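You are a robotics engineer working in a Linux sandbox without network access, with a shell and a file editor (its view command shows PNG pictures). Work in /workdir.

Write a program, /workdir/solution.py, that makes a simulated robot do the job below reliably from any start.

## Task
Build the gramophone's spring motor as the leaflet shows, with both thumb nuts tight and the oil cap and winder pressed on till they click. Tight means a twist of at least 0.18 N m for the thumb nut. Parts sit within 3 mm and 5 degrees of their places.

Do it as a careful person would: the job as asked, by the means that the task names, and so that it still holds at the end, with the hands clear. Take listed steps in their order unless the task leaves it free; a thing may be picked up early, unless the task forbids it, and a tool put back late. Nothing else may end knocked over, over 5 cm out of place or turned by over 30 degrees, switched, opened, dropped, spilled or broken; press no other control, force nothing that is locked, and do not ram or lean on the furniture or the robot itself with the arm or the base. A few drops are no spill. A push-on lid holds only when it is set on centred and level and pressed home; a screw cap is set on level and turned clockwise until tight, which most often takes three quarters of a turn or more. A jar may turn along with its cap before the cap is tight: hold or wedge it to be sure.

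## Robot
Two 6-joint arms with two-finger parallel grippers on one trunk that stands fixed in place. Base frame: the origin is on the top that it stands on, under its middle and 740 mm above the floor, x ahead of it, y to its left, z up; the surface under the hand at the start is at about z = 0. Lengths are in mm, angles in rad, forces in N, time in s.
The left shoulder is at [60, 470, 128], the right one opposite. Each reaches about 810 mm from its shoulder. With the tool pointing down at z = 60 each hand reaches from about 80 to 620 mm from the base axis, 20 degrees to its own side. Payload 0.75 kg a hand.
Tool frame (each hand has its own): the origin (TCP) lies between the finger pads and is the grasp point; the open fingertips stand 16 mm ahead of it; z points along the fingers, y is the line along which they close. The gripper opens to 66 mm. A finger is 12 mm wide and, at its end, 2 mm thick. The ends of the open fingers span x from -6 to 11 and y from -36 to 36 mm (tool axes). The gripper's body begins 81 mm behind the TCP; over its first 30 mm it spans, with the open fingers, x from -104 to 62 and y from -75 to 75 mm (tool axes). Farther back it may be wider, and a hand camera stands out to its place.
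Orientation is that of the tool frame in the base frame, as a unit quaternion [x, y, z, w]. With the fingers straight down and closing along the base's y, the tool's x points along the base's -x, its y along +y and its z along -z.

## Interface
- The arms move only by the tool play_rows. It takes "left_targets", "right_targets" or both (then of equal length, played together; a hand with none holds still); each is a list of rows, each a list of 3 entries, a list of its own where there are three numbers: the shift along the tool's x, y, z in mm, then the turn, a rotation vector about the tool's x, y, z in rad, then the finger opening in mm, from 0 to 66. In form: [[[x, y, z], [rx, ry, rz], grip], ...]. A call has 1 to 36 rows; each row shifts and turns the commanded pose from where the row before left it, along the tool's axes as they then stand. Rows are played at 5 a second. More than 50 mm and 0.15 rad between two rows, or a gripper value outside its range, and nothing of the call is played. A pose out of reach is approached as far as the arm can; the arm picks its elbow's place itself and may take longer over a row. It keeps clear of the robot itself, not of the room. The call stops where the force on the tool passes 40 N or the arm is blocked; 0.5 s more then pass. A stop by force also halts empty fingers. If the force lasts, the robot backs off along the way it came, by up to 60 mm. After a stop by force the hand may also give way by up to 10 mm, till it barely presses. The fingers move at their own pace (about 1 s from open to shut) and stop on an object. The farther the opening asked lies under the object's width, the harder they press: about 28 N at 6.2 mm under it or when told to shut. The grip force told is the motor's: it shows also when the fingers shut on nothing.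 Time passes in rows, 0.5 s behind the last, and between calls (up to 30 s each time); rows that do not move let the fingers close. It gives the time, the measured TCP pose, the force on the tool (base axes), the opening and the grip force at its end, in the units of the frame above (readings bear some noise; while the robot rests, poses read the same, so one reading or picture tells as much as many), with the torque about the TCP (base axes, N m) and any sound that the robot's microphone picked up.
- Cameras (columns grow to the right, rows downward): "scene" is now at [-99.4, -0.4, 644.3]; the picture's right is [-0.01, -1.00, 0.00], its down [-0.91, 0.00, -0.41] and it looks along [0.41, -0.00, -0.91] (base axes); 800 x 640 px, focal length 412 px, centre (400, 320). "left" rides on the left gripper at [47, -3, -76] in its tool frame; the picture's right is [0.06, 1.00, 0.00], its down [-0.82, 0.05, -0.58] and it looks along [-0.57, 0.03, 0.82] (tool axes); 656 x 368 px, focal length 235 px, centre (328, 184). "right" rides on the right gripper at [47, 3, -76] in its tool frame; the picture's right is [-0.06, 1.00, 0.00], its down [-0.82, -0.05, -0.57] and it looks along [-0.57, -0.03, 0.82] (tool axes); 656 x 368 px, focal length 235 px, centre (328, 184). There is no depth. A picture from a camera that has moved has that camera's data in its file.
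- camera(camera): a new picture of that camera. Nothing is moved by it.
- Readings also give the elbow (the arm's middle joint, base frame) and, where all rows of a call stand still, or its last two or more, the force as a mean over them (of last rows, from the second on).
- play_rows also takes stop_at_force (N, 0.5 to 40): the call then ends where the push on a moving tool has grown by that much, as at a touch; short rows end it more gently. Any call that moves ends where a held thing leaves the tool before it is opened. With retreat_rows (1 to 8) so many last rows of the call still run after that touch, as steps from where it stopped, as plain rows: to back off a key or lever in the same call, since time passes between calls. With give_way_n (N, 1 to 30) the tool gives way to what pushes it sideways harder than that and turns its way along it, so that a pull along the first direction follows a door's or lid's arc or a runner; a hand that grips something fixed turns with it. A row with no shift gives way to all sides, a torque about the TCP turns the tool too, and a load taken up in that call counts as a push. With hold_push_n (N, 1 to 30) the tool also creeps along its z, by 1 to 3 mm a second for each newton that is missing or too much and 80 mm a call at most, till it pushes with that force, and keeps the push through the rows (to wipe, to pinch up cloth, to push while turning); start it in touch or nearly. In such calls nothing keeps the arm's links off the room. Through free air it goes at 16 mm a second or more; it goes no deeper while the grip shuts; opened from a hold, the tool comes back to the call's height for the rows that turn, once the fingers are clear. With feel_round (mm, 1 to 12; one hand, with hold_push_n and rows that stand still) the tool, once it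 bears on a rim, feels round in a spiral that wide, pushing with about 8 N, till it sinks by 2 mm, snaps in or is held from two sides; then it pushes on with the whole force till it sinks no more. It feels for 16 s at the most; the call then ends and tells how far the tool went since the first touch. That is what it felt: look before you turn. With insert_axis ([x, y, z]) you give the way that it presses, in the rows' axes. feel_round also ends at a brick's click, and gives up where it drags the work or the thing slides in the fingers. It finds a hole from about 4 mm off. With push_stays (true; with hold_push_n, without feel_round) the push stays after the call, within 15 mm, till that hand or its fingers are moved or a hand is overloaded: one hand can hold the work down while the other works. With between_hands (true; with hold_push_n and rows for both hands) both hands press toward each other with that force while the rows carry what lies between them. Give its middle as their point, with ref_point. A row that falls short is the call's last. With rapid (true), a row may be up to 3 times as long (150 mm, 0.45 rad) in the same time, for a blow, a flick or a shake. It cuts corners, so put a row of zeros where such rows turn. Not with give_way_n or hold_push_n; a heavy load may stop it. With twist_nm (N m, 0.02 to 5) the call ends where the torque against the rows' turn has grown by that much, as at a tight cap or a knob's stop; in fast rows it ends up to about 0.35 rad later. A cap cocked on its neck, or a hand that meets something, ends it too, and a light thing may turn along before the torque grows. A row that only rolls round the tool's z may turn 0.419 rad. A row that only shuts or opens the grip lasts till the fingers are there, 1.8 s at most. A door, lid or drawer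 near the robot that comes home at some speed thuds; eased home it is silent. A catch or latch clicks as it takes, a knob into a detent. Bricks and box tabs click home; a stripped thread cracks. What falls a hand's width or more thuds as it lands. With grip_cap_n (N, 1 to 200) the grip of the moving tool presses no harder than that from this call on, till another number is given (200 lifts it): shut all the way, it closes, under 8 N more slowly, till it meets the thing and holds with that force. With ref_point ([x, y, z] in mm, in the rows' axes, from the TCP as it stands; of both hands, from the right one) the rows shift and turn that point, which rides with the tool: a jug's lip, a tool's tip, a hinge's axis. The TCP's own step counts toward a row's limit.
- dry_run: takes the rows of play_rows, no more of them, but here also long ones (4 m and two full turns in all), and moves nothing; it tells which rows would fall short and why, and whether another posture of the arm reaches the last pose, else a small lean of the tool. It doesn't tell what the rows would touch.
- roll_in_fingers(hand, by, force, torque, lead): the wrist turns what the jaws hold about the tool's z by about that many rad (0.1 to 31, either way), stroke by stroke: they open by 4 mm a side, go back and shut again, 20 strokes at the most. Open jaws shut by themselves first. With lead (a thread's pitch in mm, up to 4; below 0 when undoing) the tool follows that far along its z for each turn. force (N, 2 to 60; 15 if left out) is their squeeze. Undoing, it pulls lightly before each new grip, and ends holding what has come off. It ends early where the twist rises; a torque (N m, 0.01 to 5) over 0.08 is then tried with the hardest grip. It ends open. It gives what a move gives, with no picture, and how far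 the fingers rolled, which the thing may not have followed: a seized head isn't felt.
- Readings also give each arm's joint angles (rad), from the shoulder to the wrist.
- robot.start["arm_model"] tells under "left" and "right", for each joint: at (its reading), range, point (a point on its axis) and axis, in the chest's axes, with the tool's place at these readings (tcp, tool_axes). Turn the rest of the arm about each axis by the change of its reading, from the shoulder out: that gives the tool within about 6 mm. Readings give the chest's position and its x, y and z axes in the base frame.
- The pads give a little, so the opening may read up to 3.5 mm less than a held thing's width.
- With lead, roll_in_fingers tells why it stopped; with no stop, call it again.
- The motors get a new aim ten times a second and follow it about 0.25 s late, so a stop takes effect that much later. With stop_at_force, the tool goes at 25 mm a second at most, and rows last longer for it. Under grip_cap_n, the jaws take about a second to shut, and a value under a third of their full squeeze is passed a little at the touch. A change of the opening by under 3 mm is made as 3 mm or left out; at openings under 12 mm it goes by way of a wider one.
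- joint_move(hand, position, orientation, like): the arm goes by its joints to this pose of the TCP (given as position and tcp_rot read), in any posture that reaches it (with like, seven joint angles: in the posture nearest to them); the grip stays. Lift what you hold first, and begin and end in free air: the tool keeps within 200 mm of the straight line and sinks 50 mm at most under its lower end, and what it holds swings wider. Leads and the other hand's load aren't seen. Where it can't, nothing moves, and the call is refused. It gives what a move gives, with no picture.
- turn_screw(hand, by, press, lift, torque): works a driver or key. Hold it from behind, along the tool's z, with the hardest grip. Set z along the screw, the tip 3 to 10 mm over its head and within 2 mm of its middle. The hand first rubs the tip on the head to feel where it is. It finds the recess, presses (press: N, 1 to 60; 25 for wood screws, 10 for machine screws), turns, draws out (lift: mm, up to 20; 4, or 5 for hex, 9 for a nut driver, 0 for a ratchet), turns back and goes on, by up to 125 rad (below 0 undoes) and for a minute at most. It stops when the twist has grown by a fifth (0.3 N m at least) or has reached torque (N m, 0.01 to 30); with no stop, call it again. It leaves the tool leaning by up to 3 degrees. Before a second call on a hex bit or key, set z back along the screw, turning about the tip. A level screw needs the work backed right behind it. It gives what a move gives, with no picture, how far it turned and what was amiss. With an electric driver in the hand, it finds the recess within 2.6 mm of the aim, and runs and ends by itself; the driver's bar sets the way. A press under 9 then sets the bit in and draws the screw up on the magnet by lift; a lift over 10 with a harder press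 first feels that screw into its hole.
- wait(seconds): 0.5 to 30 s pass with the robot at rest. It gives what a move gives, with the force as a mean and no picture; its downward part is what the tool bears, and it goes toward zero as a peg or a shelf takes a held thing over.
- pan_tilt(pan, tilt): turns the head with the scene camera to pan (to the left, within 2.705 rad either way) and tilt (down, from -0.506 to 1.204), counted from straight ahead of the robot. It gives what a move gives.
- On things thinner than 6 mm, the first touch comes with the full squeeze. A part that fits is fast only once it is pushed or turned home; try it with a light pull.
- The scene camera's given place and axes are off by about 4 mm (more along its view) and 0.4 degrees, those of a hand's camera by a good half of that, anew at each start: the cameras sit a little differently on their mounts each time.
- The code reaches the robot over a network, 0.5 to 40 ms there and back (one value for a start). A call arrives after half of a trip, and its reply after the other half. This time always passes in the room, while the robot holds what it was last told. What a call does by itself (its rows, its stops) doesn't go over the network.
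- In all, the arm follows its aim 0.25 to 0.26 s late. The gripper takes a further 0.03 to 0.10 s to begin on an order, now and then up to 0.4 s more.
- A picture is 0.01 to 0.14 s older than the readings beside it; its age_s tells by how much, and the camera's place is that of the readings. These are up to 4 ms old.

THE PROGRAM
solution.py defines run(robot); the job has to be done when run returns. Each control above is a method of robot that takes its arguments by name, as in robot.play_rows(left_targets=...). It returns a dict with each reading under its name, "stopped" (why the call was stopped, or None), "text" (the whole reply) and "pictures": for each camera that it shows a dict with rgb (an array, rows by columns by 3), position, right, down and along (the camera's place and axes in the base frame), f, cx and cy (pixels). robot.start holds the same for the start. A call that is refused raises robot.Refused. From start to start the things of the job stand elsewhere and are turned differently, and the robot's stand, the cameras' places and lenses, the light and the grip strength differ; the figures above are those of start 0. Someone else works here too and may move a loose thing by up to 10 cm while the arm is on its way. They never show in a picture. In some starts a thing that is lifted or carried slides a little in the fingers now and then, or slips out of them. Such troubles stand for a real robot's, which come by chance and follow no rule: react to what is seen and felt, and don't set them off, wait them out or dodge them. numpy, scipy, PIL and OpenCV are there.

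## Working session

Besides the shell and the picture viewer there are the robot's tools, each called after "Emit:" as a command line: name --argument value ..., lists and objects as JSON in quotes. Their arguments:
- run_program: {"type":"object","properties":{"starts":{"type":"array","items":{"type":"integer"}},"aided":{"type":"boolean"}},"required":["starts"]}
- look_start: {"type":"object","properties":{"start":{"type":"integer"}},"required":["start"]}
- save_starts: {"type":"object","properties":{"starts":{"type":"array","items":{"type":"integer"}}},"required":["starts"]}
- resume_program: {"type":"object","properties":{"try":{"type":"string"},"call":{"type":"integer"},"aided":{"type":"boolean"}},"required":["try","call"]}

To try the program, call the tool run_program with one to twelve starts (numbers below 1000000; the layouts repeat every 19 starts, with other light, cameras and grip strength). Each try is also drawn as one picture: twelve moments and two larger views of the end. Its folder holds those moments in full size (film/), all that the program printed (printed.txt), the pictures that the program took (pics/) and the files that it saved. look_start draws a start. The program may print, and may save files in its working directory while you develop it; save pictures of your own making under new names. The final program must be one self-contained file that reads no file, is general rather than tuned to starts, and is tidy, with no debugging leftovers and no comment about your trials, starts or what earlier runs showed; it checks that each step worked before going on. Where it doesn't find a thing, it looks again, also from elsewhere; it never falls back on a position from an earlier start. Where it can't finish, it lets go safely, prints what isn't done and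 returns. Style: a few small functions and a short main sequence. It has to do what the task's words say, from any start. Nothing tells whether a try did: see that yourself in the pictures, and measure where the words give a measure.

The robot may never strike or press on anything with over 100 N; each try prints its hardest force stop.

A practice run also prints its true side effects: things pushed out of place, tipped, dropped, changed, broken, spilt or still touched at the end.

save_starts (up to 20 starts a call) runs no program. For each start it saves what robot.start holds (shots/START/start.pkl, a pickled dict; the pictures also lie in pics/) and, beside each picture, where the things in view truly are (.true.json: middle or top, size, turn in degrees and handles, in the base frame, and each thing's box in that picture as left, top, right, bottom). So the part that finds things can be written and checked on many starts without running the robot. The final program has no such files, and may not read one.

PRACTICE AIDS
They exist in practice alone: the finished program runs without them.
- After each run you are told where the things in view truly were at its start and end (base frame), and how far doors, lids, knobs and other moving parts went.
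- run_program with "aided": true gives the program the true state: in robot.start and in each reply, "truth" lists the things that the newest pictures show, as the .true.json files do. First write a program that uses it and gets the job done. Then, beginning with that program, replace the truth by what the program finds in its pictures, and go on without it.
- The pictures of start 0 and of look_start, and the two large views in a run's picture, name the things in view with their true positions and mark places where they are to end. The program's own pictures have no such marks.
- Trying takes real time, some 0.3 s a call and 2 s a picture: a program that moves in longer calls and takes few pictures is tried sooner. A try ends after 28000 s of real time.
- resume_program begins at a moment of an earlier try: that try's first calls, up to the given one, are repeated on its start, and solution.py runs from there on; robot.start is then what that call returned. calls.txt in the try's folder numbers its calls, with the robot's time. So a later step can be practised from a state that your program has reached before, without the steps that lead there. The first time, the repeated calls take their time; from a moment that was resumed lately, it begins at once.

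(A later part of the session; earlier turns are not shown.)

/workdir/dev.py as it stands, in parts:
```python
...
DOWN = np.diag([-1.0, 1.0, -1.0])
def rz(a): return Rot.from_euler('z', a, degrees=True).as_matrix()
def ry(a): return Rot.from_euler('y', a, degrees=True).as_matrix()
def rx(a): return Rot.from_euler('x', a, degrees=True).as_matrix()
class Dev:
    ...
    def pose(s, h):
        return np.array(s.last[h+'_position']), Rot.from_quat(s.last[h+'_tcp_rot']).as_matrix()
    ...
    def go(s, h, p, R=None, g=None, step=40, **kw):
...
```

Emit:
run_program --starts '[17]' --aided true

```text
start 17: the program ran to its end; ended at 39 s after 52 calls; force stops 0; side effects: none; picture: runs/003_start17/film.png
truly, at the start (base frame, mm): fibre wheel middle [111.0, 309.0, 19.0], turned -115.0 degrees; spring barrel middle [33.0, 219.0, 13.0], turned -122.0 degrees; brass wheel middle [314.0, 298.0, 20.0], turned 116.0 degrees; ratchet middle [93.0, 112.0, 8.0], turned 127.0 degrees; governor middle [364.0, 141.0, 20.0], turned -172.0 degrees; motor bridge middle [285.0, -265.0, 27.0], turned -90.0 degrees; pillar middle [53.0, -110.0, 21.0], turned 36.0 degrees; rubber cushion middle [148.0, -254.0, 5.0], turned -90.0 degrees; pillar middle [112.0, -206.0, 21.0], turned -12.0 degrees; rubber cushion middle [88.0, -248.0, 5.0], turned 59.0 degrees; turntable hub middle [291.0, 95.0, 9.0], turned -112.0 degrees; thumb nut middle [358.0, -42.0, 7.0], turned -8.0 degrees; thumb nut middle [9.0, -237.0, 7.0], turned 131.0 degrees; oil cap middle [308.0, 47.0, 9.0], turned 49.0 degrees; winder middle [95.0, -2.0, 9.0], turned -11.0 degrees; leaflet middle [507.0, -17.0, 133.0], turned -89.0 degrees
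truly, at the end (base frame, mm): fibre wheel middle [111.0, 309.0, 19.0], turned -115.0 degrees; spring barrel middle [33.0, 219.0, 13.0], turned -122.0 degrees; ratchet middle [93.0, 112.0, 8.0], turned 127.0 degrees; governor middle [364.0, 141.0, 20.0], turned -172.0 degrees; motor bridge middle [285.0, -265.0, 27.0], turned -90.0 degrees; pillar middle [53.0, -110.0, 21.0], turned 36.0 degrees; rubber cushion middle [148.0, -254.0, 5.0], turned -90.0 degrees; pillar middle [112.0, -206.0, 21.0], turned -12.0 degrees; rubber cushion middle [88.0, -248.0, 5.0], turned 59.0 degrees; turntable hub middle [291.0, 95.0, 9.0], turned -112.0 degrees; thumb nut middle [358.0, -42.0, 7.0], turned -8.0 degrees; oil cap middle [308.0, 47.0, 9.0], turned 49.0 degrees; winder middle [95.0, -2.0, 9.0], turned -11.0 degrees; leaflet middle [507.0, -17.0, 133.0], turned -89.0 degrees; motor bed middle [200.0, 0.0, 48.0], turned -90.0 degrees; bridge rest middle [285.0, -265.0, 11.0], turned -90.0 degrees
.73 -0.4   0.25] F [-5.0, 8.4, -3.6] stopped None t 20.2
left go [430  30 140] err [-0.7  1.7  0.1] [0.05 0.07 0.47] F [-7.1, 7.3, -2.1] stopped None t 21.1
left go [390  30 180] err [  2.8  -5.4 -12.4] [ 0.57  0.64 -0.85] F [7.1, -11.2, 2.2] stopped None t 22.1
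left go [430  30 250] err [-17.4   2.7 -18.8] [-0.83 -0.29  0.12] F [-2.9, 3.6, -0.2] stopped None t 23.0
left go [470  30 210] err [-56.5   1.6  19. ] [-0.83 -0.29  0.12] F [1.0, -1.1, 0.6] stopped None t 23.8
left go [430  30 250] err [-14.2   1.1 -32.6] [0.34 0.3  0.04] F [3.6, -5.9, 0.2] stopped None t 24.5
left go [350 -70 110] err [20.7 36.6 49.1] [-0.77 -0.51 -0.33] F [-1.8, 1.9, 0.2] stopped None t 25.9
left go [390 -70  70] err [-17.8  33.7  77.1] [-0.44 -0.29 -0.17] F [-0.4, 1.8, 0.9] stopped None t 26.6
left go [350 -70 110] err [18.8 29.4 31.5] [-0.45 -0.29 -0.06] F [-1.0, 2.3, 1.2] stopped None t 27.4
left go [390 -70 180] err [-21.   29.1 -38.9] [-0.45 -0.4  -0.06] F [-0.7, 1.9, 1.4] stopped None t 28.1
left go [430 -70 140] err [-61.   29.1   1.1] [-0.45 -0.4  -0.06] F [-0.4, 1.6, 1.4] stopped None t 28.8
left go [390 -70 180] err [-20.9  29.  -38.9] [-0.57 -0.4  -0.07] F [0.5, 1.4, 1.7] stopped None t 29.6
left go [430 -70 250] err [ -60.9   29.  -108.9] [-0.57 -0.4  -0.07] F [-1.0, 1.3, 1.7] stopped None t 30.3
left go [470 -70 210] err [-100.8   29.   -68.8] [-0.57 -0.4  -0.07] F [-0.8, 1.1, 0.8] stopped None t 31.1
left go [430 -70 250] err [ -60.7   29.  -109. ] [-0.57 -0.4  -0.07] F [-0.7, 1.7, 0.7] stopped None t 31.8
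left go [ 350 -150  110] err [ 19.3 109.   31.1] [-0.57 -0.4  -0.07] F [0.0, 2.1, 1.4] stopped None t 32.6
left go [ 390 -150   70] err [-20.7 109.   71.1] [-0.57 -0.4  -0.07] F [-0.5, 0.9, 0.7] stopped None t 33.3
left go [ 350 -150  110] err [ 19.4 109.   31.1] [-0.57 -0.4  -0.07] F [-0.9, 1.1, 1.1] stopped None t 34.1
left go [ 390 -150  180] err [-20.6 108.9 -38.9] [-0.68 -0.51 -0.09] F [-0.3, 1.3, 0.4] stopped None t 34.8
left go [ 430 -150  140] err [-60.6 108.8   1.1] [-0.7  -0.51  0.02] F [-0.8, 1.0, 1.3] stopped None t 35.5
left go [ 390 -150  180] err [-20.6 108.8 -39. ] [-0.7  -0.51  0.02] F [-0.1, 0.7, 1.0] stopped None t 36.3
left go [ 430 -150  250] err [ -60.6  108.7 -109. ] [-0.7  -0.51  0.02] F [-0.9, 0.9, 2.0] stopped None t 37.0
left go [ 470 -150  210] err [-100.9  108.3  -69. ] [-0.8 -0.4 -0.1] F [-0.5, 0.7, 1.2] stopped None t 37.8
left go [ 430 -150  250] err [ -60.9  108.2 -109. ] [-0.91 -0.29 -0.12] F [-1.0, 1.3, 1.0] stopped None t 38.5
```

```bash
cd /workdir; ls runs/003_start17 runs/003_start17/pics | head -30; head -c 6000 runs/003_start17/printed.txt; head -20 runs/003_start17/calls.txt | cut -c1-300
```

```text
runs/003_start17:
calls.txt
film
film.png
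pics
printed.txt
solution.py

runs/003_start17/pics:
000_left.json
000_left.png
000_right.json
000_right.png
000_scene.json
000_scene.png
005_scene.json
005_scene.png
008_left.json
008_left.png
013_left.json
013_left.png
017_left.json
017_left.png
022_left.json
022_left.png
027_left.json
027_left.png
031_left.json
031_left.png
036_left.json
['Refused', 'start']
right go [ 250 -380  260] err [2.2 0.2 0.5] [-0.11  0.   -0.11] F [2.5, 1.0, 3.2] stopped None t 1.4
t: 1.4
left_position: [350.9, 37.1, 216.5]
left_tcp_rot: [0.002, 1.0, 0.009, -0.004]
left_contact_force: [3.6, -5.3, 2.3]
left_wrist_torque: [0.04, 0.12, -0.01]
left_opening: 65.9
left_finger_force: 0.0
left_joint angles: [0.979, 0.726, 0.0, 0.494, -0.002, 1.941, 0.974]
left_elbow: [196.0, 268.0, 313.0]
right_position: [252.2, -379.8, 260.5]
right_tcp_rot: [0.001, 1.0, -0.001, 0.0]
right_contact_force: [2.5, 1.0, 3.2]
right_wrist_torque: [0.01, 0.1, 0.03]
right_opening: 65.9
right_finger_force: 0.1
right_joint angles: [0.44, -0.476, 0.0, 1.92, 0.0, 1.702, 0.44]
right_elbow: [-17.1, -505.9, 422.0]
right joints allow a turn about the tool's z of: [2.618, -3.491]
chest position: [-0.1, -0.2, 128.0]
chest axes: [[1.0, 0.0, 0.0], [0.0, 1.0, 0.0], [0.0, 0.0, 1.0]]
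head pan, tilt: [0.014, 1.197]
dict_keys(['stopped', 'text', 't', 'left_position', 'left_tcp_rot', 'left_contact_force', 'left_wrist_torque', 'left_opening', 'left_finger_force', 'left_joint angles', 'left_elbow', 'right_position', 'right_tcp_rot', 'right_contact_force', 'right_wrist_torque', 'right_opening', 'right_finger_force', 'right_joint angles', 'right_elbow', "right joints allow a turn about the tool's z of", 'chest position', 'chest axes', 'head pan, tilt', 'truth', 'pictures']) dict_keys([])
left go [250 380 260] err [ 0.2  0.1 -0.3] [-0.69  0.    0.  ] F [2.8, -1.8, 2.3] stopped None t 4.0
taken
dict_keys(['stopped', 'text', 'taken', 'truth', 'pictures'])
left go [350 130 110] err [-3.5  5.3 -1.3] [0.34 0.41 0.04] F [-2.6, 5.2, 0.4] stopped None t 7.5
left go [390 130  70] err [-0.3 -1.   1.1] [ 0.21 -0.17  0.14] F [-4.1, 4.5, 0.6] stopped None t 8.5
left go [350 130 110] err [ 4.6 -4.2 -7.9] [ 0.32 -0.06 -0.65] F [5.0, -6.0, -0.3] stopped None t 9.4
left go [390 130 180] err [-2.8  4.  -3.7] [0.27 0.41 0.61] F [-0.5, -0.5, -1.9] stopped None t 10.6
left go [430 130 140] err [-0.8  0.7 10.6] [-0.67 -0.4  -0.2 ] F [-1.1, 2.3, 0.9] stopped None t 11.6
left go [390 130 180] err [ 2.6 -6.2 -8.5] [ 0.27  0.41 -0.31] F [6.4, -6.5, 0.7] stopped None t 12.6
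left go [430 130 250] err [-3.7  4.9  9.2] [-0.64 -0.51  0.49] F [-5.8, 5.5, -4.8] stopped None t 13.7
left go [470 130 210] err [ 0.1  1.7 -0.2] [0.34 0.52 0.04] F [-5.9, 6.9, -3.2] stopped None t 14.6
left go [430 130 250] err [ 3.5 -5.7 -9.7] [ 0.22  0.18 -0.78] F [7.8, -8.2, 3.9] stopped None t 15.6
left go [350  30 110] err [-0.2  1.5 13.2] [-0.87 -0.74  0.46] F [0.8, -0.7, 2.8] stopped None t 17.1
left go [390  30  70] err [ 0.9  4.7 -3.6] [1.08 0.07 0.6 ] F [-4.7, 7.0, -0.5] stopped None t 18.1
left go [350  30 110] err [  0.3  -4.2 -11.7] [ 0.46  0.3  -0.86] F [4.4, -9.3, 0.0] stopped None t 19.0
left go [390  30 180] err [-1.7  4.5 10.5] [-0.73 -0.4   0.25] F [-5.0, 8.4, -3.6] stopped None t 20.2
left go [430  30 140] err [-0.7  1.7  0.1] [0.05 0.07 0.47] F [-7.1, 7.3, -2.1] stopped None t 21.1
left go [390  30 180] err [  2.8  -5.4 -12.4] [ 0.57  0.64 -0.85] F [7.1, -11.2, 2.2] stopped None t 22.1
left go [430  30 250] err [-17.4   2.7 -18.8] [-0.83 -0.29  0.12] F [-2.9, 3.6, -0.2] stopped None t 23.0
left go [470  30 210] err [-56.5   1.6  19. ] [-0.83 -0.29  0.12] F [1.0, -1.1, 0.6] stopped None t 23.8
left go [430  30 250] err [-14.2   1.1 -32.6] [0.34 0.3  0.04] F [3.6, -5.9, 0.2] stopped None t 24.5
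left go [350 -70 110] err [20.7 36.6 49.1] [-0.77 -0.51 -0.33] F [-1.8, 1.9, 0.2] stopped None t 25.9
left go [390 -70  70] err [-17.8  33.7  77.1] [-0.44 -0.29 -0.17] F [-0.4, 1.8, 0.9] stopped None t 26.6
left go [350 -70 110] err [18.8 29.4 31.5] [-0.45 -0.29 -0.06] F [-1.0, 2.3, 1.2] stopped None t 27.4
left go [390 -70 180] err [-21.   29.1 -38.9] [-0.45 -0.4  -0.06] F [-0.7, 1.9, 1.4] stopped None t 28.1
left go [430 -70 140] err [-61.   29.1   1.1] [-0.45 -0.4  -0.06] F [-0.4, 1.6, 1.4] stopped None t 28.8
left go [390 -70 180] err [-20.9  29.  -38.9] [-0.57 -0.4  -0.07] F [0.5, 1.4, 1.7] stopped None t 29.6
left go [430 -70 250] err [ -60.9   29.  -108.9] [-0.57 -0.4  -0.07] F [-1.0, 1.3, 1.7] stopped None t 30.3
left go [470 -70 210] err [-100.8   29.   -68.8] [-0.57 -0.4  -0.07] F [-0.8, 1.1, 0.8] stopped None t 31.1
left go [430 -70 250] err [ -60.7   29.  -109. ] [-0.57 -0.4  -0.07] F [-0.7, 1.7, 0.7] stopped None t 31.8
left go [ 350 -150  110] err [ 19.3 109.   31.1] [-0.57 -0.4  -0.07] F [0.0, 2.1, 1.4] stopped None t 32.6
left go [ 390 -150   70] err [-20.7 109.   71.1] [-0.57 -0.4  -0.07] F [-0.5, 0.9, 0.7] stopped None t 33.3
left go [ 350 -150  110] err [ 19.4 109.   31.1] [-0.57 -0.4  -0.07] F [-0.9, 1.1, 1.1] stopped None t 34.1
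left go [ 390 -150  180] err [-20.6 108.9 -38.9] [-0.68 -0.51 -0.09] F [-0.3, 1.3, 0.4] stopped None t 34.8
left go [ 430 -150  140] err [-60.6 108.8   1.1] [-0.7  -0.51  0.02] F [-0.8, 1.0, 1.3] stopped None t 35.5
left go [ 390 -150  180] err [-20.6 108.8 -39. ] [-0.7  -0.51  0.02] F [-0.1, 0.7, 1.0] stopped None t 36.3
left go [ 430 -150  250] err [ -60.6  108.7 -109. ] [-0.7  -0.51  0.02] F [-0.9, 0.9, 2.0] stopped None t 37.0
left go [ 470 -150  210] err [-100.9  108.3  -69. ] [-0.8 -0.4 -0.1] F [-0.5, 0.7, 1.2] stopped None t 37.8
left go [ 430 -150  250] err [ -60.9  108.2 -109. ] [-0.91 -0.29 -0.12] F [-1.0, 1.3, 1.0] stopped None t 38.5
1 1.4 s play_rows
2 4.0 s play_rows
3 5.3 s pan_tilt
4 5.4 s camera
5 7.5 s play_rows
6 8.5 s play_rows
7 8.5 s camera
8 9.4 s play_rows
9 10.6 s play_rows
10 11.6 s play_rows
11 11.6 s camera
12 12.6 s play_rows
13 13.7 s play_rows
14 14.6 s play_rows
15 14.7 s camera
16 15.6 s play_rows
17 17.1 s play_rows
18 18.1 s play_rows
19 18.1 s camera
20 19.0 s play_rows
```

View /workdir/runs/003_start17/film.png

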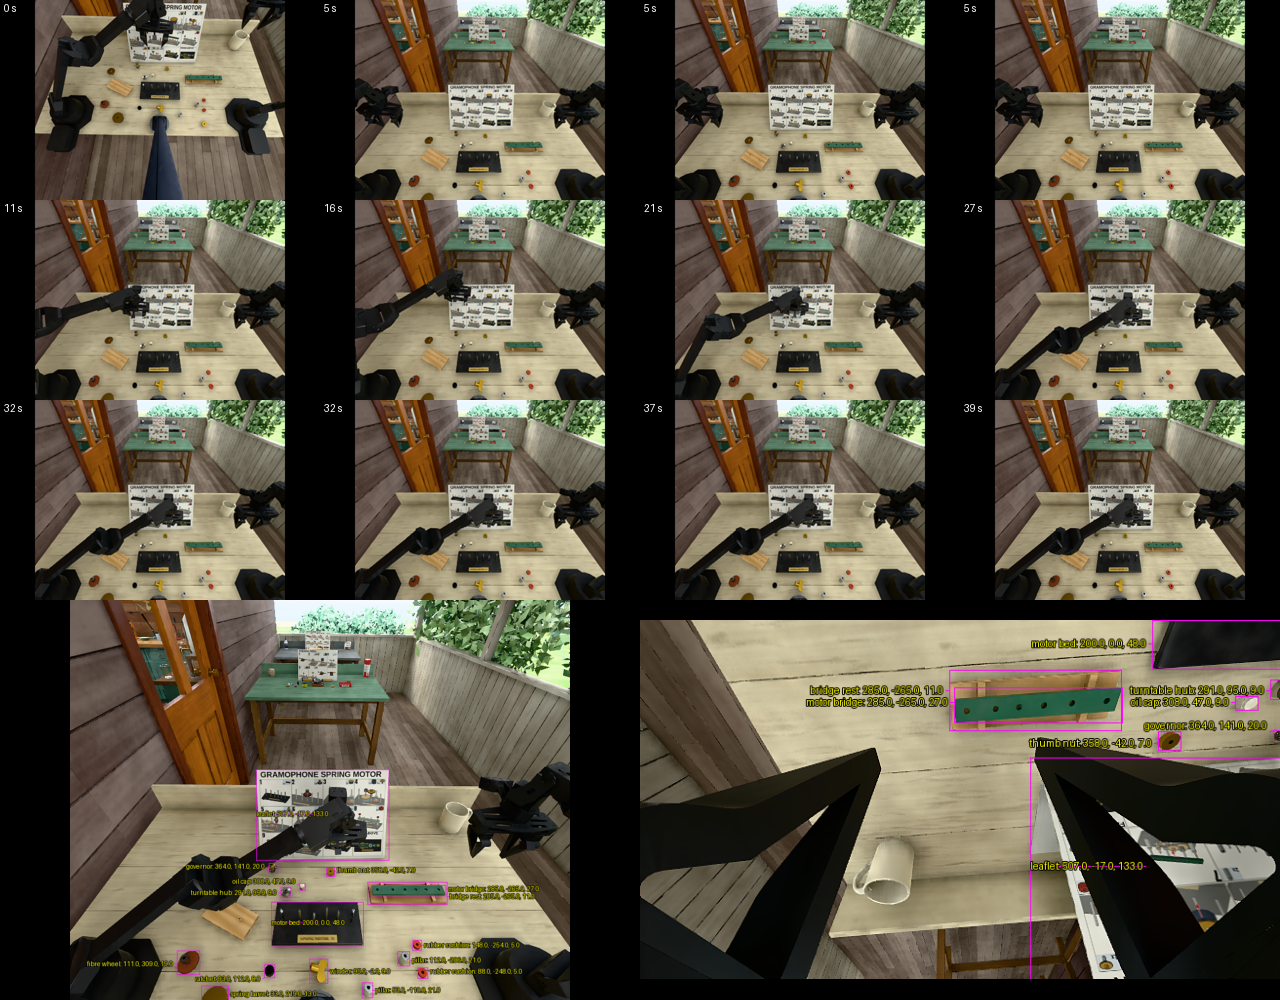

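```bash
cd /workdir; python3 -c "
import cv2,numpy as np
d='runs/003_start17/pics/'
ims=[cv2.imread(d+f'{n:03d}_left.png')[::-1,::-1] for n in (17,31,13,27,8,22)]
im=np.vstack([np.hstack(ims[i*2:i*2+2]) for i in range(3)])
cv2.imwrite('w/a.png',cv2.resize(im,None,fx=1.4,fy=1.4,interpolation=cv2.INTER_CUBIC))
"
```

```text
(no output)
```

View /workdir/w/a.png

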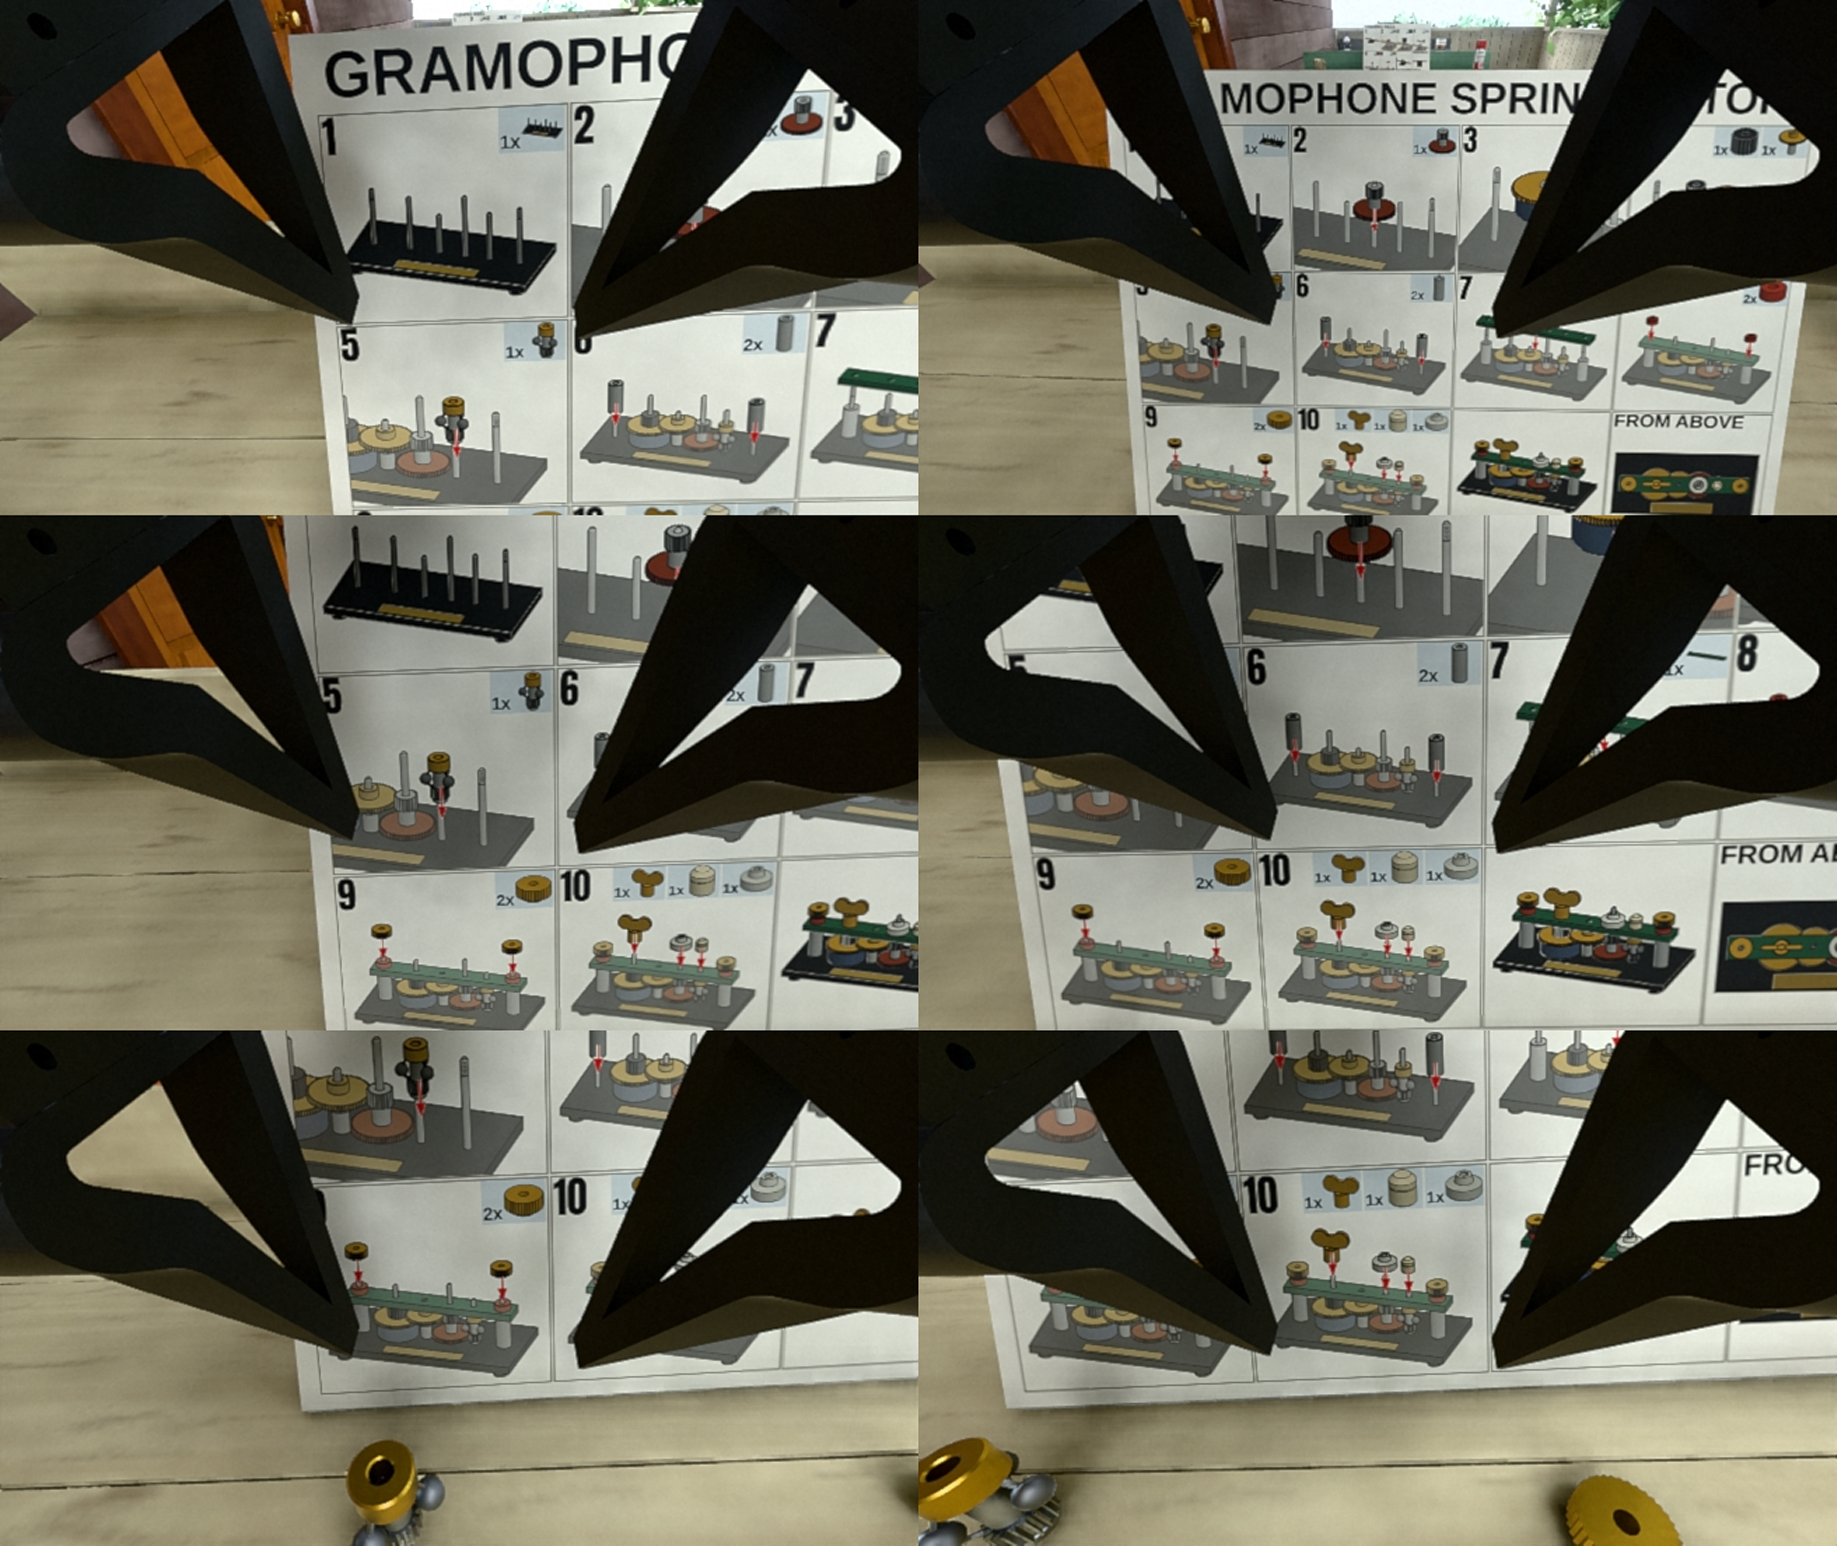

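```bash
cd /workdir; cat > solution.py <<'EOF'
import sys; sys.path.insert(0,'/workdir')
from dev import *
def run(robot):
    d=Dev(robot)
    d.go('left',[250,380,260],DOWN)
    d.go('right',[330,-200,260],DOWN)
    for y in (-135,-235):
        for x,z in ((400,85),(440,150),(485,210)):
            d.go('right',[x-40,y,z+40],ry(-15)@DOWN)
            d.go('right',[x,y,z],ry(-15)@DOWN)
            r=robot.camera(camera='right')
            d.go('right',[x-40,y,z+40],ry(-15)@DOWN)
    print(r['truth'])
    d.go('right',[250,-100,200],DOWN)
    for p,R in (([200,0,140],DOWN),([200,-60,130],DOWN),([160,0,150],DOWN),([260,0,140],ry(30)@DOWN),([200,-60,140],rz(90)@DOWN),([213,-183,60],DOWN),([213,-183,60],rz(90)@DOWN),([286,-266,70],rz(90)@DOWN),([286,-266,120],DOWN)):
        d.go('right',[p[0],p[1],170],R)
        d.go('right',p,R)
        r=robot.camera(camera='right')
        d.go('right',[p[0],p[1],170],R)
EOF
```

```text
(no output)
```

Emit:
run_program --starts '[1]' --aided true

```text
start 1: the program ran to its end; ended at 56 s after 63 calls; force stops 0; side effects: none; picture: runs/004_start1/film.png
truly, at the start (base frame, mm): fibre wheel middle [207.0, 266.0, 19.0], turned 59.0 degrees; spring barrel middle [100.0, 314.0, 13.0], turned -39.0 degrees; brass wheel middle [39.0, 133.0, 20.0], turned -128.0 degrees; ratchet middle [109.0, 132.0, 8.0], turned -93.0 degrees; governor middle [290.0, 275.0, 20.0], turned -69.0 degrees; motor bridge middle [286.0, -266.0, 27.0], turned -90.0 degrees; pillar middle [127.0, -191.0, 21.0], turned -102.0 degrees; rubber cushion middle [187.0, -285.0, 5.0], turned 7.0 degrees; pillar middle [111.0, 43.0, 21.0], turned -89.0 degrees; rubber cushion middle [349.0, -171.0, 5.0], turned 4.0 degrees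; turntable hub middle [204.0, 147.0, 9.0], turned 96.0 degrees; thumb nut middle [130.0, -279.0, 7.0], turned -105.0 degrees; thumb nut middle [305.0, -114.0, 7.0], turned -9.0 degrees; oil cap middle [74.0, -272.0, 9.0], turned -8.0 degrees; winder middle [213.0, -183.0, 9.0], turned 73.0 degrees; leaflet middle [498.0, -87.0, 133.0], turned -92.0 degrees
truly, at the end (base frame, mm): fibre wheel middle [207.0, 266.0, 19.0], turned 59.0 degrees; spring barrel middle [100.0, 314.0, 13.0], turned -39.0 degrees; brass wheel middle [39.0, 133.0, 20.0], turned -128.0 degrees; ratchet middle [109.0, 132.0, 8.0], turned -93.0 degrees; governor middle [290.0, 275.0, 20.0], turned -69.0 degrees; motor bridge middle [286.0, -266.0, 27.0], turned -90.0 degrees; pillar middle [127.0, -191.0, 21.0], turned -102.0 degrees; rubber cushion middle [187.0, -285.0, 5.0], turned 7.0 degrees; pillar middle [111.0, 43.0, 21.0], turned -89.0 degrees; rubber cushion middle [349.0, -171.0, 5.0], turned 4.0 degrees; turntable hub middle [204.0, 147.0, 9.0], turned 96.0 degrees; thumb nut middle [130.0, -279.0, 7.0], turned -105.0 degrees; thumb nut middle [305.0, -114.0, 7.0], turned -9.0 degrees; oil cap middle [74.0, -272.0, 9.0], turned -8.0 degrees; winder middle [213.0, -183.0, 9.0], turned 73.0 degrees; bridge rest middle [286.0, -266.0, 11.0], turned -90.0 degrees
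 go [200 -60 170] err [2.1 1.9 1.4] [0.11 0.   0.  ] F [2.4, 8.6, 1.4] stopped None t 26.6
right go [200 -60 130] err [ 0.8 -1.5  7.5] [ 1.03 -0.34  0.  ] F [0.8, 3.8, 2.1] stopped None t 27.5
right go [200 -60 170] err [-0.7 -2.2 -6.8] [-0.69  0.11  0.  ] F [-1.5, -3.7, -2.2] stopped None t 28.2
right go [160   0 170] err [-1.2 -1.5  5.6] [ 0.23 -0.34  0.34] F [-2.1, -7.9, -2.8] stopped None t 29.1
right go [160   0 150] err [-0.2  3.6  5.7] [ 0.8  -0.34  0.11] F [0.8, 2.1, 2.5] stopped None t 29.8
right go [160   0 170] err [-0.1 -2.  -6. ] [-0.92  0.34 -0.23] F [-1.7, -8.1, -2.2] stopped None t 30.5
right go [260   0 170] err [ 3.8 -1.   1.5] [ 0.29 -0.2  -0.67] F [-6.2, -11.3, -4.1] stopped None t 31.9
right go [260   0 140] err [-2.1  1.7  1.4] [0.04 0.27 0.58] F [2.1, 3.9, 2.4] stopped None t 32.6
right go [260   0 170] err [ -0.8  -0.7 -11. ] [-0.47  0.38  0.01] F [-4.7, -6.8, -3.4] stopped None t 33.3
right go [200 -60 170] err [1.6 0.6 1.8] [-0.65  0.32 -0.32] F [2.7, 8.6, 2.2] stopped None t 36.3
right go [200 -60 140] err [1.  0.4 4.5] [ 0.57 -0.08  0.16] F [2.1, 6.5, 0.9] stopped None t 37.0
right go [200 -60 170] err [-2.8 -2.3 -8. ] [-0.73  0.24  0.  ] F [-0.2, 0.3, -4.0] stopped None t 37.9
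right go [ 213 -183  170] err [-0.2  3.8  5.7] [ 1.03 -0.46  0.57] F [2.6, 5.3, 1.6] stopped None t 40.8
right go [ 213 -183   60] err [1.8 1.4 5.7] [ 0.92 -0.46  0.11] F [0.8, 0.4, 3.0] stopped None t 41.9
right go [ 213 -183  170] err [ -0.4  -3.6 -11.2] [-1.6   0.8  -0.57] F [1.1, 0.9, -4.2] stopped None t 43.0
right go [ 213 -183  170] err [ 0.1 -0.2  0.1] [-0.   -0.16 -0.16] F [-0.1, 0.5, -4.5] stopped None t 45.9
right go [ 213 -183   60] err [ 2.4  5.5 14.8] [ 1.46 -0.81  0.  ] F [-0.3, 0.5, 2.3] stopped None t 47.0
right go [ 213 -183  170] err [ -1.5  -3.5 -14.5] [-1.38  0.73  0.16] F [0.0, 0.8, -3.4] stopped None t 48.1
right go [ 286 -266  170] err [4.1 3.7 4.9] [ 0.89 -0.24  0.16] F [5.4, 3.2, 0.5] stopped None t 49.3
right go [ 286 -266   70] err [-0.5 -0.7  5. ] [ 0.89 -0.24 -0.16] F [1.5, 0.4, 1.6] stopped None t 50.5
right go [ 286 -266  170] err [ -4.   -1.4 -10.4] [-1.05  0.89  0.32] F [0.9, 0.2, -3.7] stopped None t 51.6
right go [ 286 -266  170] err [-0.6  1.2  0.5] [-0.23  0.    0.23] F [0.2, 0.2, -4.9] stopped None t 54.5
right go [ 286 -266  120] err [ 2.4  2.3 10. ] [ 0.92 -0.92 -0.57] F [-0.4, 1.0, 3.6] stopped None t 55.4
right go [ 286 -266  170] err [ -1.8  -1.7 -10.7] [-0.8   0.92 -0.11] F [0.2, 0.8, -3.3] stopped None t 56.4
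```

```bash
cd /workdir; cat > mont.py <<'EOF'
import cv2,numpy as np,sys,glob
def mont(files,out='w/a.png',cols=2,scale=1.0,flip=True,crop=None,label=True):
    ims=[]
    for f in files:
        im=cv2.imread(f)
        if crop: im=im[crop[1]:crop[3],crop[0]:crop[2]]
        if flip and 'scene' not in f: im=im[::-1,::-1]
        im=cv2.resize(im,None,fx=scale,fy=scale,interpolation=cv2.INTER_CUBIC)
        if label: cv2.putText(im,f.split('/')[-1][:-4],(3,14),0,0.5,(0,255,255),1)
        ims.append(im)
    while len(ims)%cols: ims.append(ims[0]*0)
    cv2.imwrite(out,np.vstack([np.hstack(ims[i:i+cols]) for i in range(0,len(ims),cols)]))
EOF
python3 -c "
from mont import *
f=sorted(glob.glob('runs/004_start1/pics/*_right.png'))[1:]
mont([f[i] for i in (2,5,1,4,0,3)],scale=1.2)
mont(f[6:],'w/b.png',3,1.0)
"; grep -a '^\[{\|^{' runs/004_start1/printed.txt | head -c 1500
```

```text
[{'name': 'fibre wheel', 'centre': [207.0, 266.0, 19.0], 'size': [45.0, 45.0, 38.0], 'yaw': 59.0, 'tilt': 0, 'foot_top_z': [0.0, 38.0]}, {'name': 'spring barrel', 'centre': [100.0, 314.0, 13.0], 'size': [55.0, 55.0, 25.0], 'yaw': -39.0, 'tilt': 0, 'foot_top_z': [0.0, 25.0]}, {'name': 'brass wheel', 'centre': [39.0, 133.0, 20.0], 'size': [45.0, 45.0, 40.0], 'yaw': -128.0, 'tilt': 0, 'foot_top_z': [0.0, 41.0]}, {'name': 'ratchet', 'centre': [109.0, 132.0, 8.0], 'size': [22.0, 22.0, 15.0], 'yaw': -93.0, 'tilt': 0, 'foot_top_z': [0.0, 15.0]}, {'name': 'governor', 'centre': [290.0, 275.0, 20.0], 'size': [30.0, 27.0, 40.0], 'yaw': -69.0, 'tilt': 0, 'foot_top_z': [0.0, 41.0]}, {'name': 'motor bridge', 'centre': [286.0, -266.0, 27.0], 'size': [210.0, 28.0, 9.0], 'yaw': -90.0, 'tilt': 0, 'foot_top_z': [22.0, 31.0]}, {'name': 'pillar', 'centre': [127.0, -191.0, 21.0], 'size': [18.0, 18.0, 42.0], 'yaw':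 -102.0, 'tilt': 0, 'foot_top_z': [0.0, 42.0]}, {'name': 'rubber cushion', 'centre': [187.0, -285.0, 5.0], 'size': [20.0, 20.0, 9.0], 'yaw': 7.0, 'tilt': 0, 'foot_top_z': [0.0, 9.0]}, {'name': 'pillar', 'centre': [111.0, 43.0, 21.0], 'size': [18.0, 18.0, 42.0], 'yaw': -89.0, 'tilt': 0, 'foot_top_z': [0.0, 42.0]}, {'name': 'rubber cushion', 'centre': [349.0, -171.0, 5.0], 'size': [20.0, 20.0, 9.0], 'yaw': 4.0, 'tilt': 0, 'foot_top_z': [0.0, 9.0]}, {'name': 'turntable hub', 'centre': [204.0, 147.0, 9.0], 'size': [30.0, 30.0, 17.0], 'yaw': 96.0, 'tilt': 0, 'foot_top_z': [0.0, 17.0]}, {'name'
```

View /workdir/w/a.png

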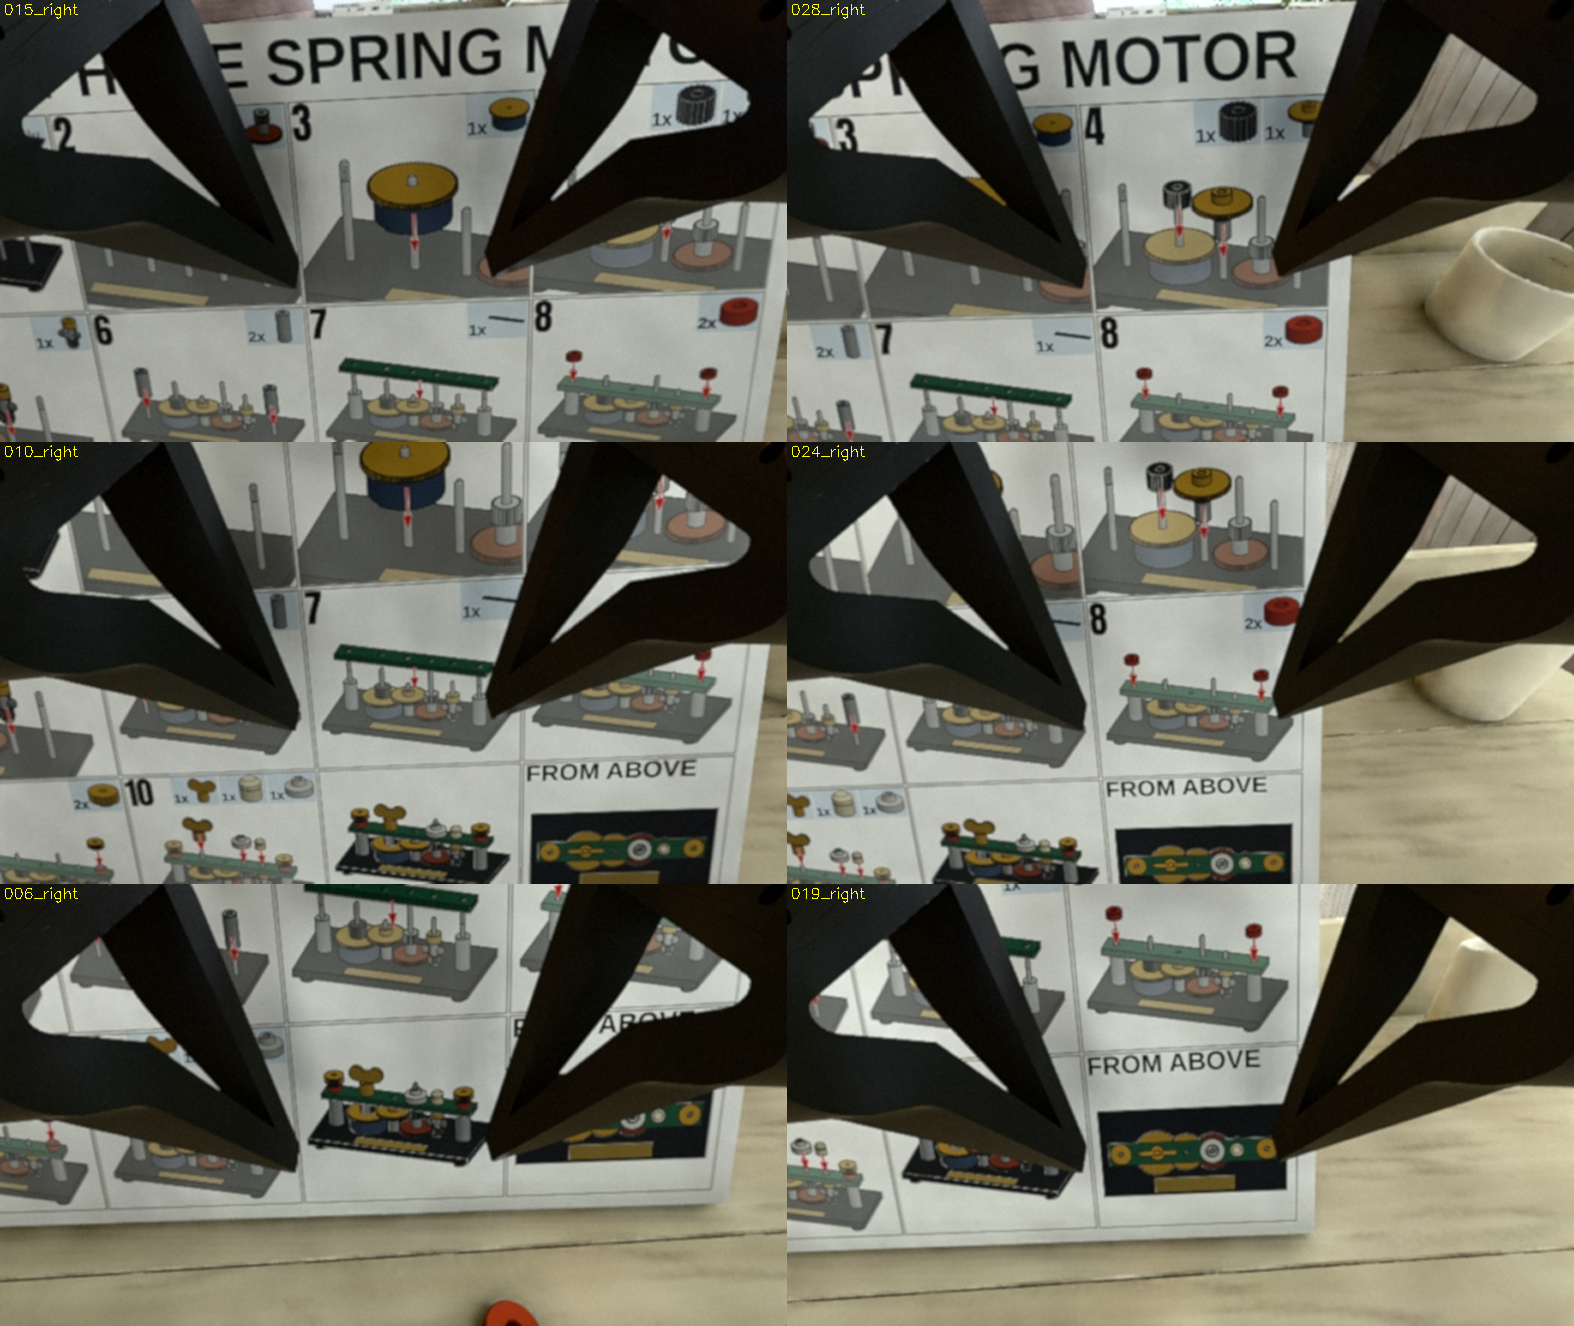

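View /workdir/w/b.png

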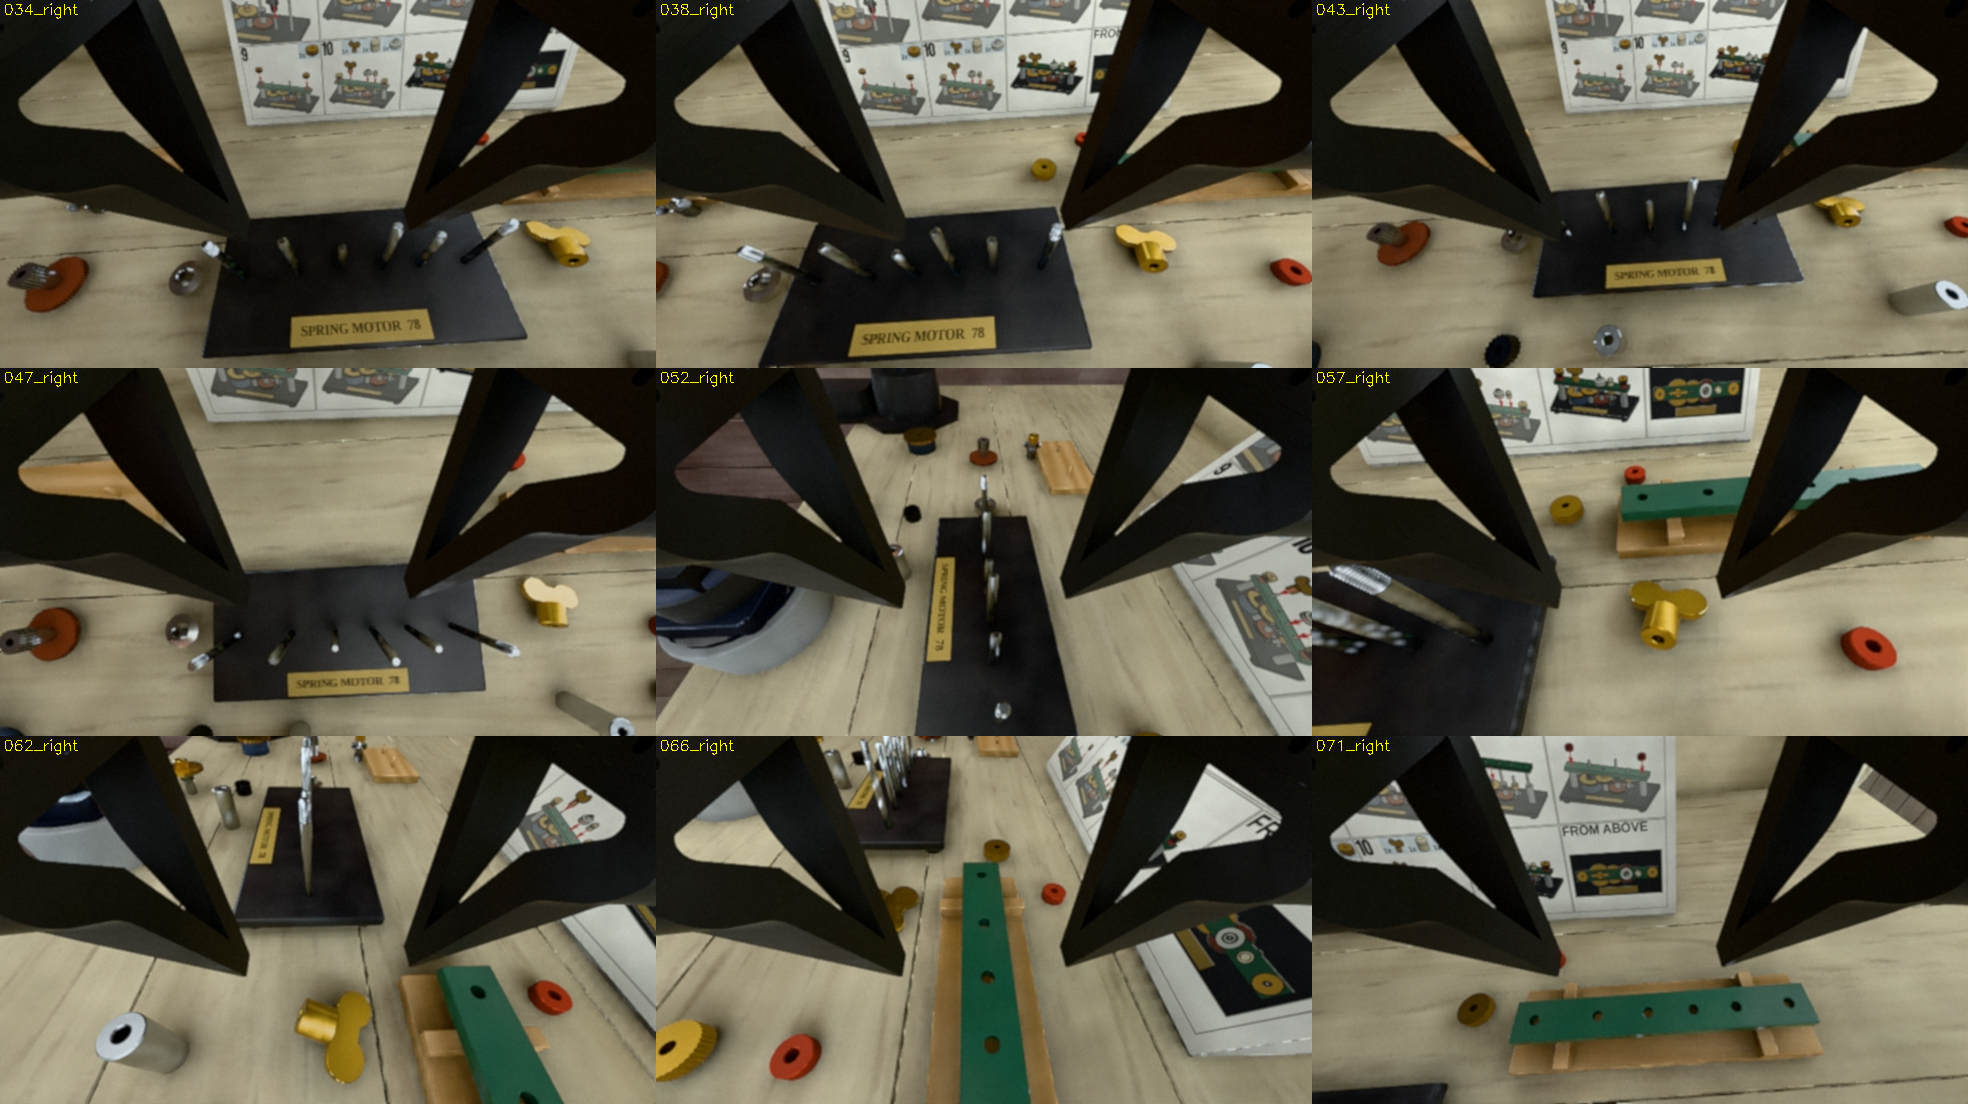

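```bash
cd /workdir
cat > solution.py <<'EOF'
import sys; sys.path.insert(0,'/workdir')
from dev import *
import time
def run(robot):
    d=Dev(robot); rng=np.random.default_rng(int(abs(robot.start['left_position'][0])*10))
    log=[]
    cmd={h:d.pose(h) for h in ('left','right')}
    def go(h,p,R,g=66,pic=False):
        rows=d.rows(*cmd[h],np.array(p,float),R,g,step=30)
        for i in range(0,len(rows),36):
            d.last=robot.play_rows(**{h+'_targets':rows[i:i+36]})
        cmd[h]=(np.array(p,float),R)
        e=dict(h=h,cmd=cmd[h],r={k:v for k,v in d.last.items() if k not in('pictures','text')})
        if pic:
            e['pic']=robot.camera(camera=h)['pictures'][h]
        log.append(e)
    t0=time.time()
    for h,s in (('left',1),('right',-1)): go(h,[250,s*380,260],DOWN)
    scene=robot.camera(camera='scene')
    for h,s in (('left',1),('right',-1)):
        go(h,[200,s*60,200],DOWN)
        for i in range(14):
            yaw=rng.choice([0,0,-s*90,-s*45]); 
            R=rz(yaw+rng.uniform(-10,10))@ry(rng.uniform(-5,25))@rx(rng.uniform(-10,10))@DOWN
            p=np.array([200,s*rng.uniform(-40,110),rng.uniform(135,200)])+rng.uniform(-25,25,3)*[1,0,0]
            go(h,p,R,pic=True)
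        p=np.array([200,s*30,150.]);R=rz(-s*0)@ry(10)@DOWN
        go(h,p,R,pic=True)
        for ax in range(3):
            for sg,n in ((1,6),(-1,12),(1,6)):
                for i in range(n):
                    p=p+np.eye(3)[ax]*sg*3; go(h,p,R,pic=(i%6==5))
        go(h,[250,s*380,260],DOWN)
    print(time.time()-t0)
    pickle.dump(dict(log=log,start=robot.start,scene=scene),open('log.pkl','wb'))
EOF
```

```text
(no output)
```

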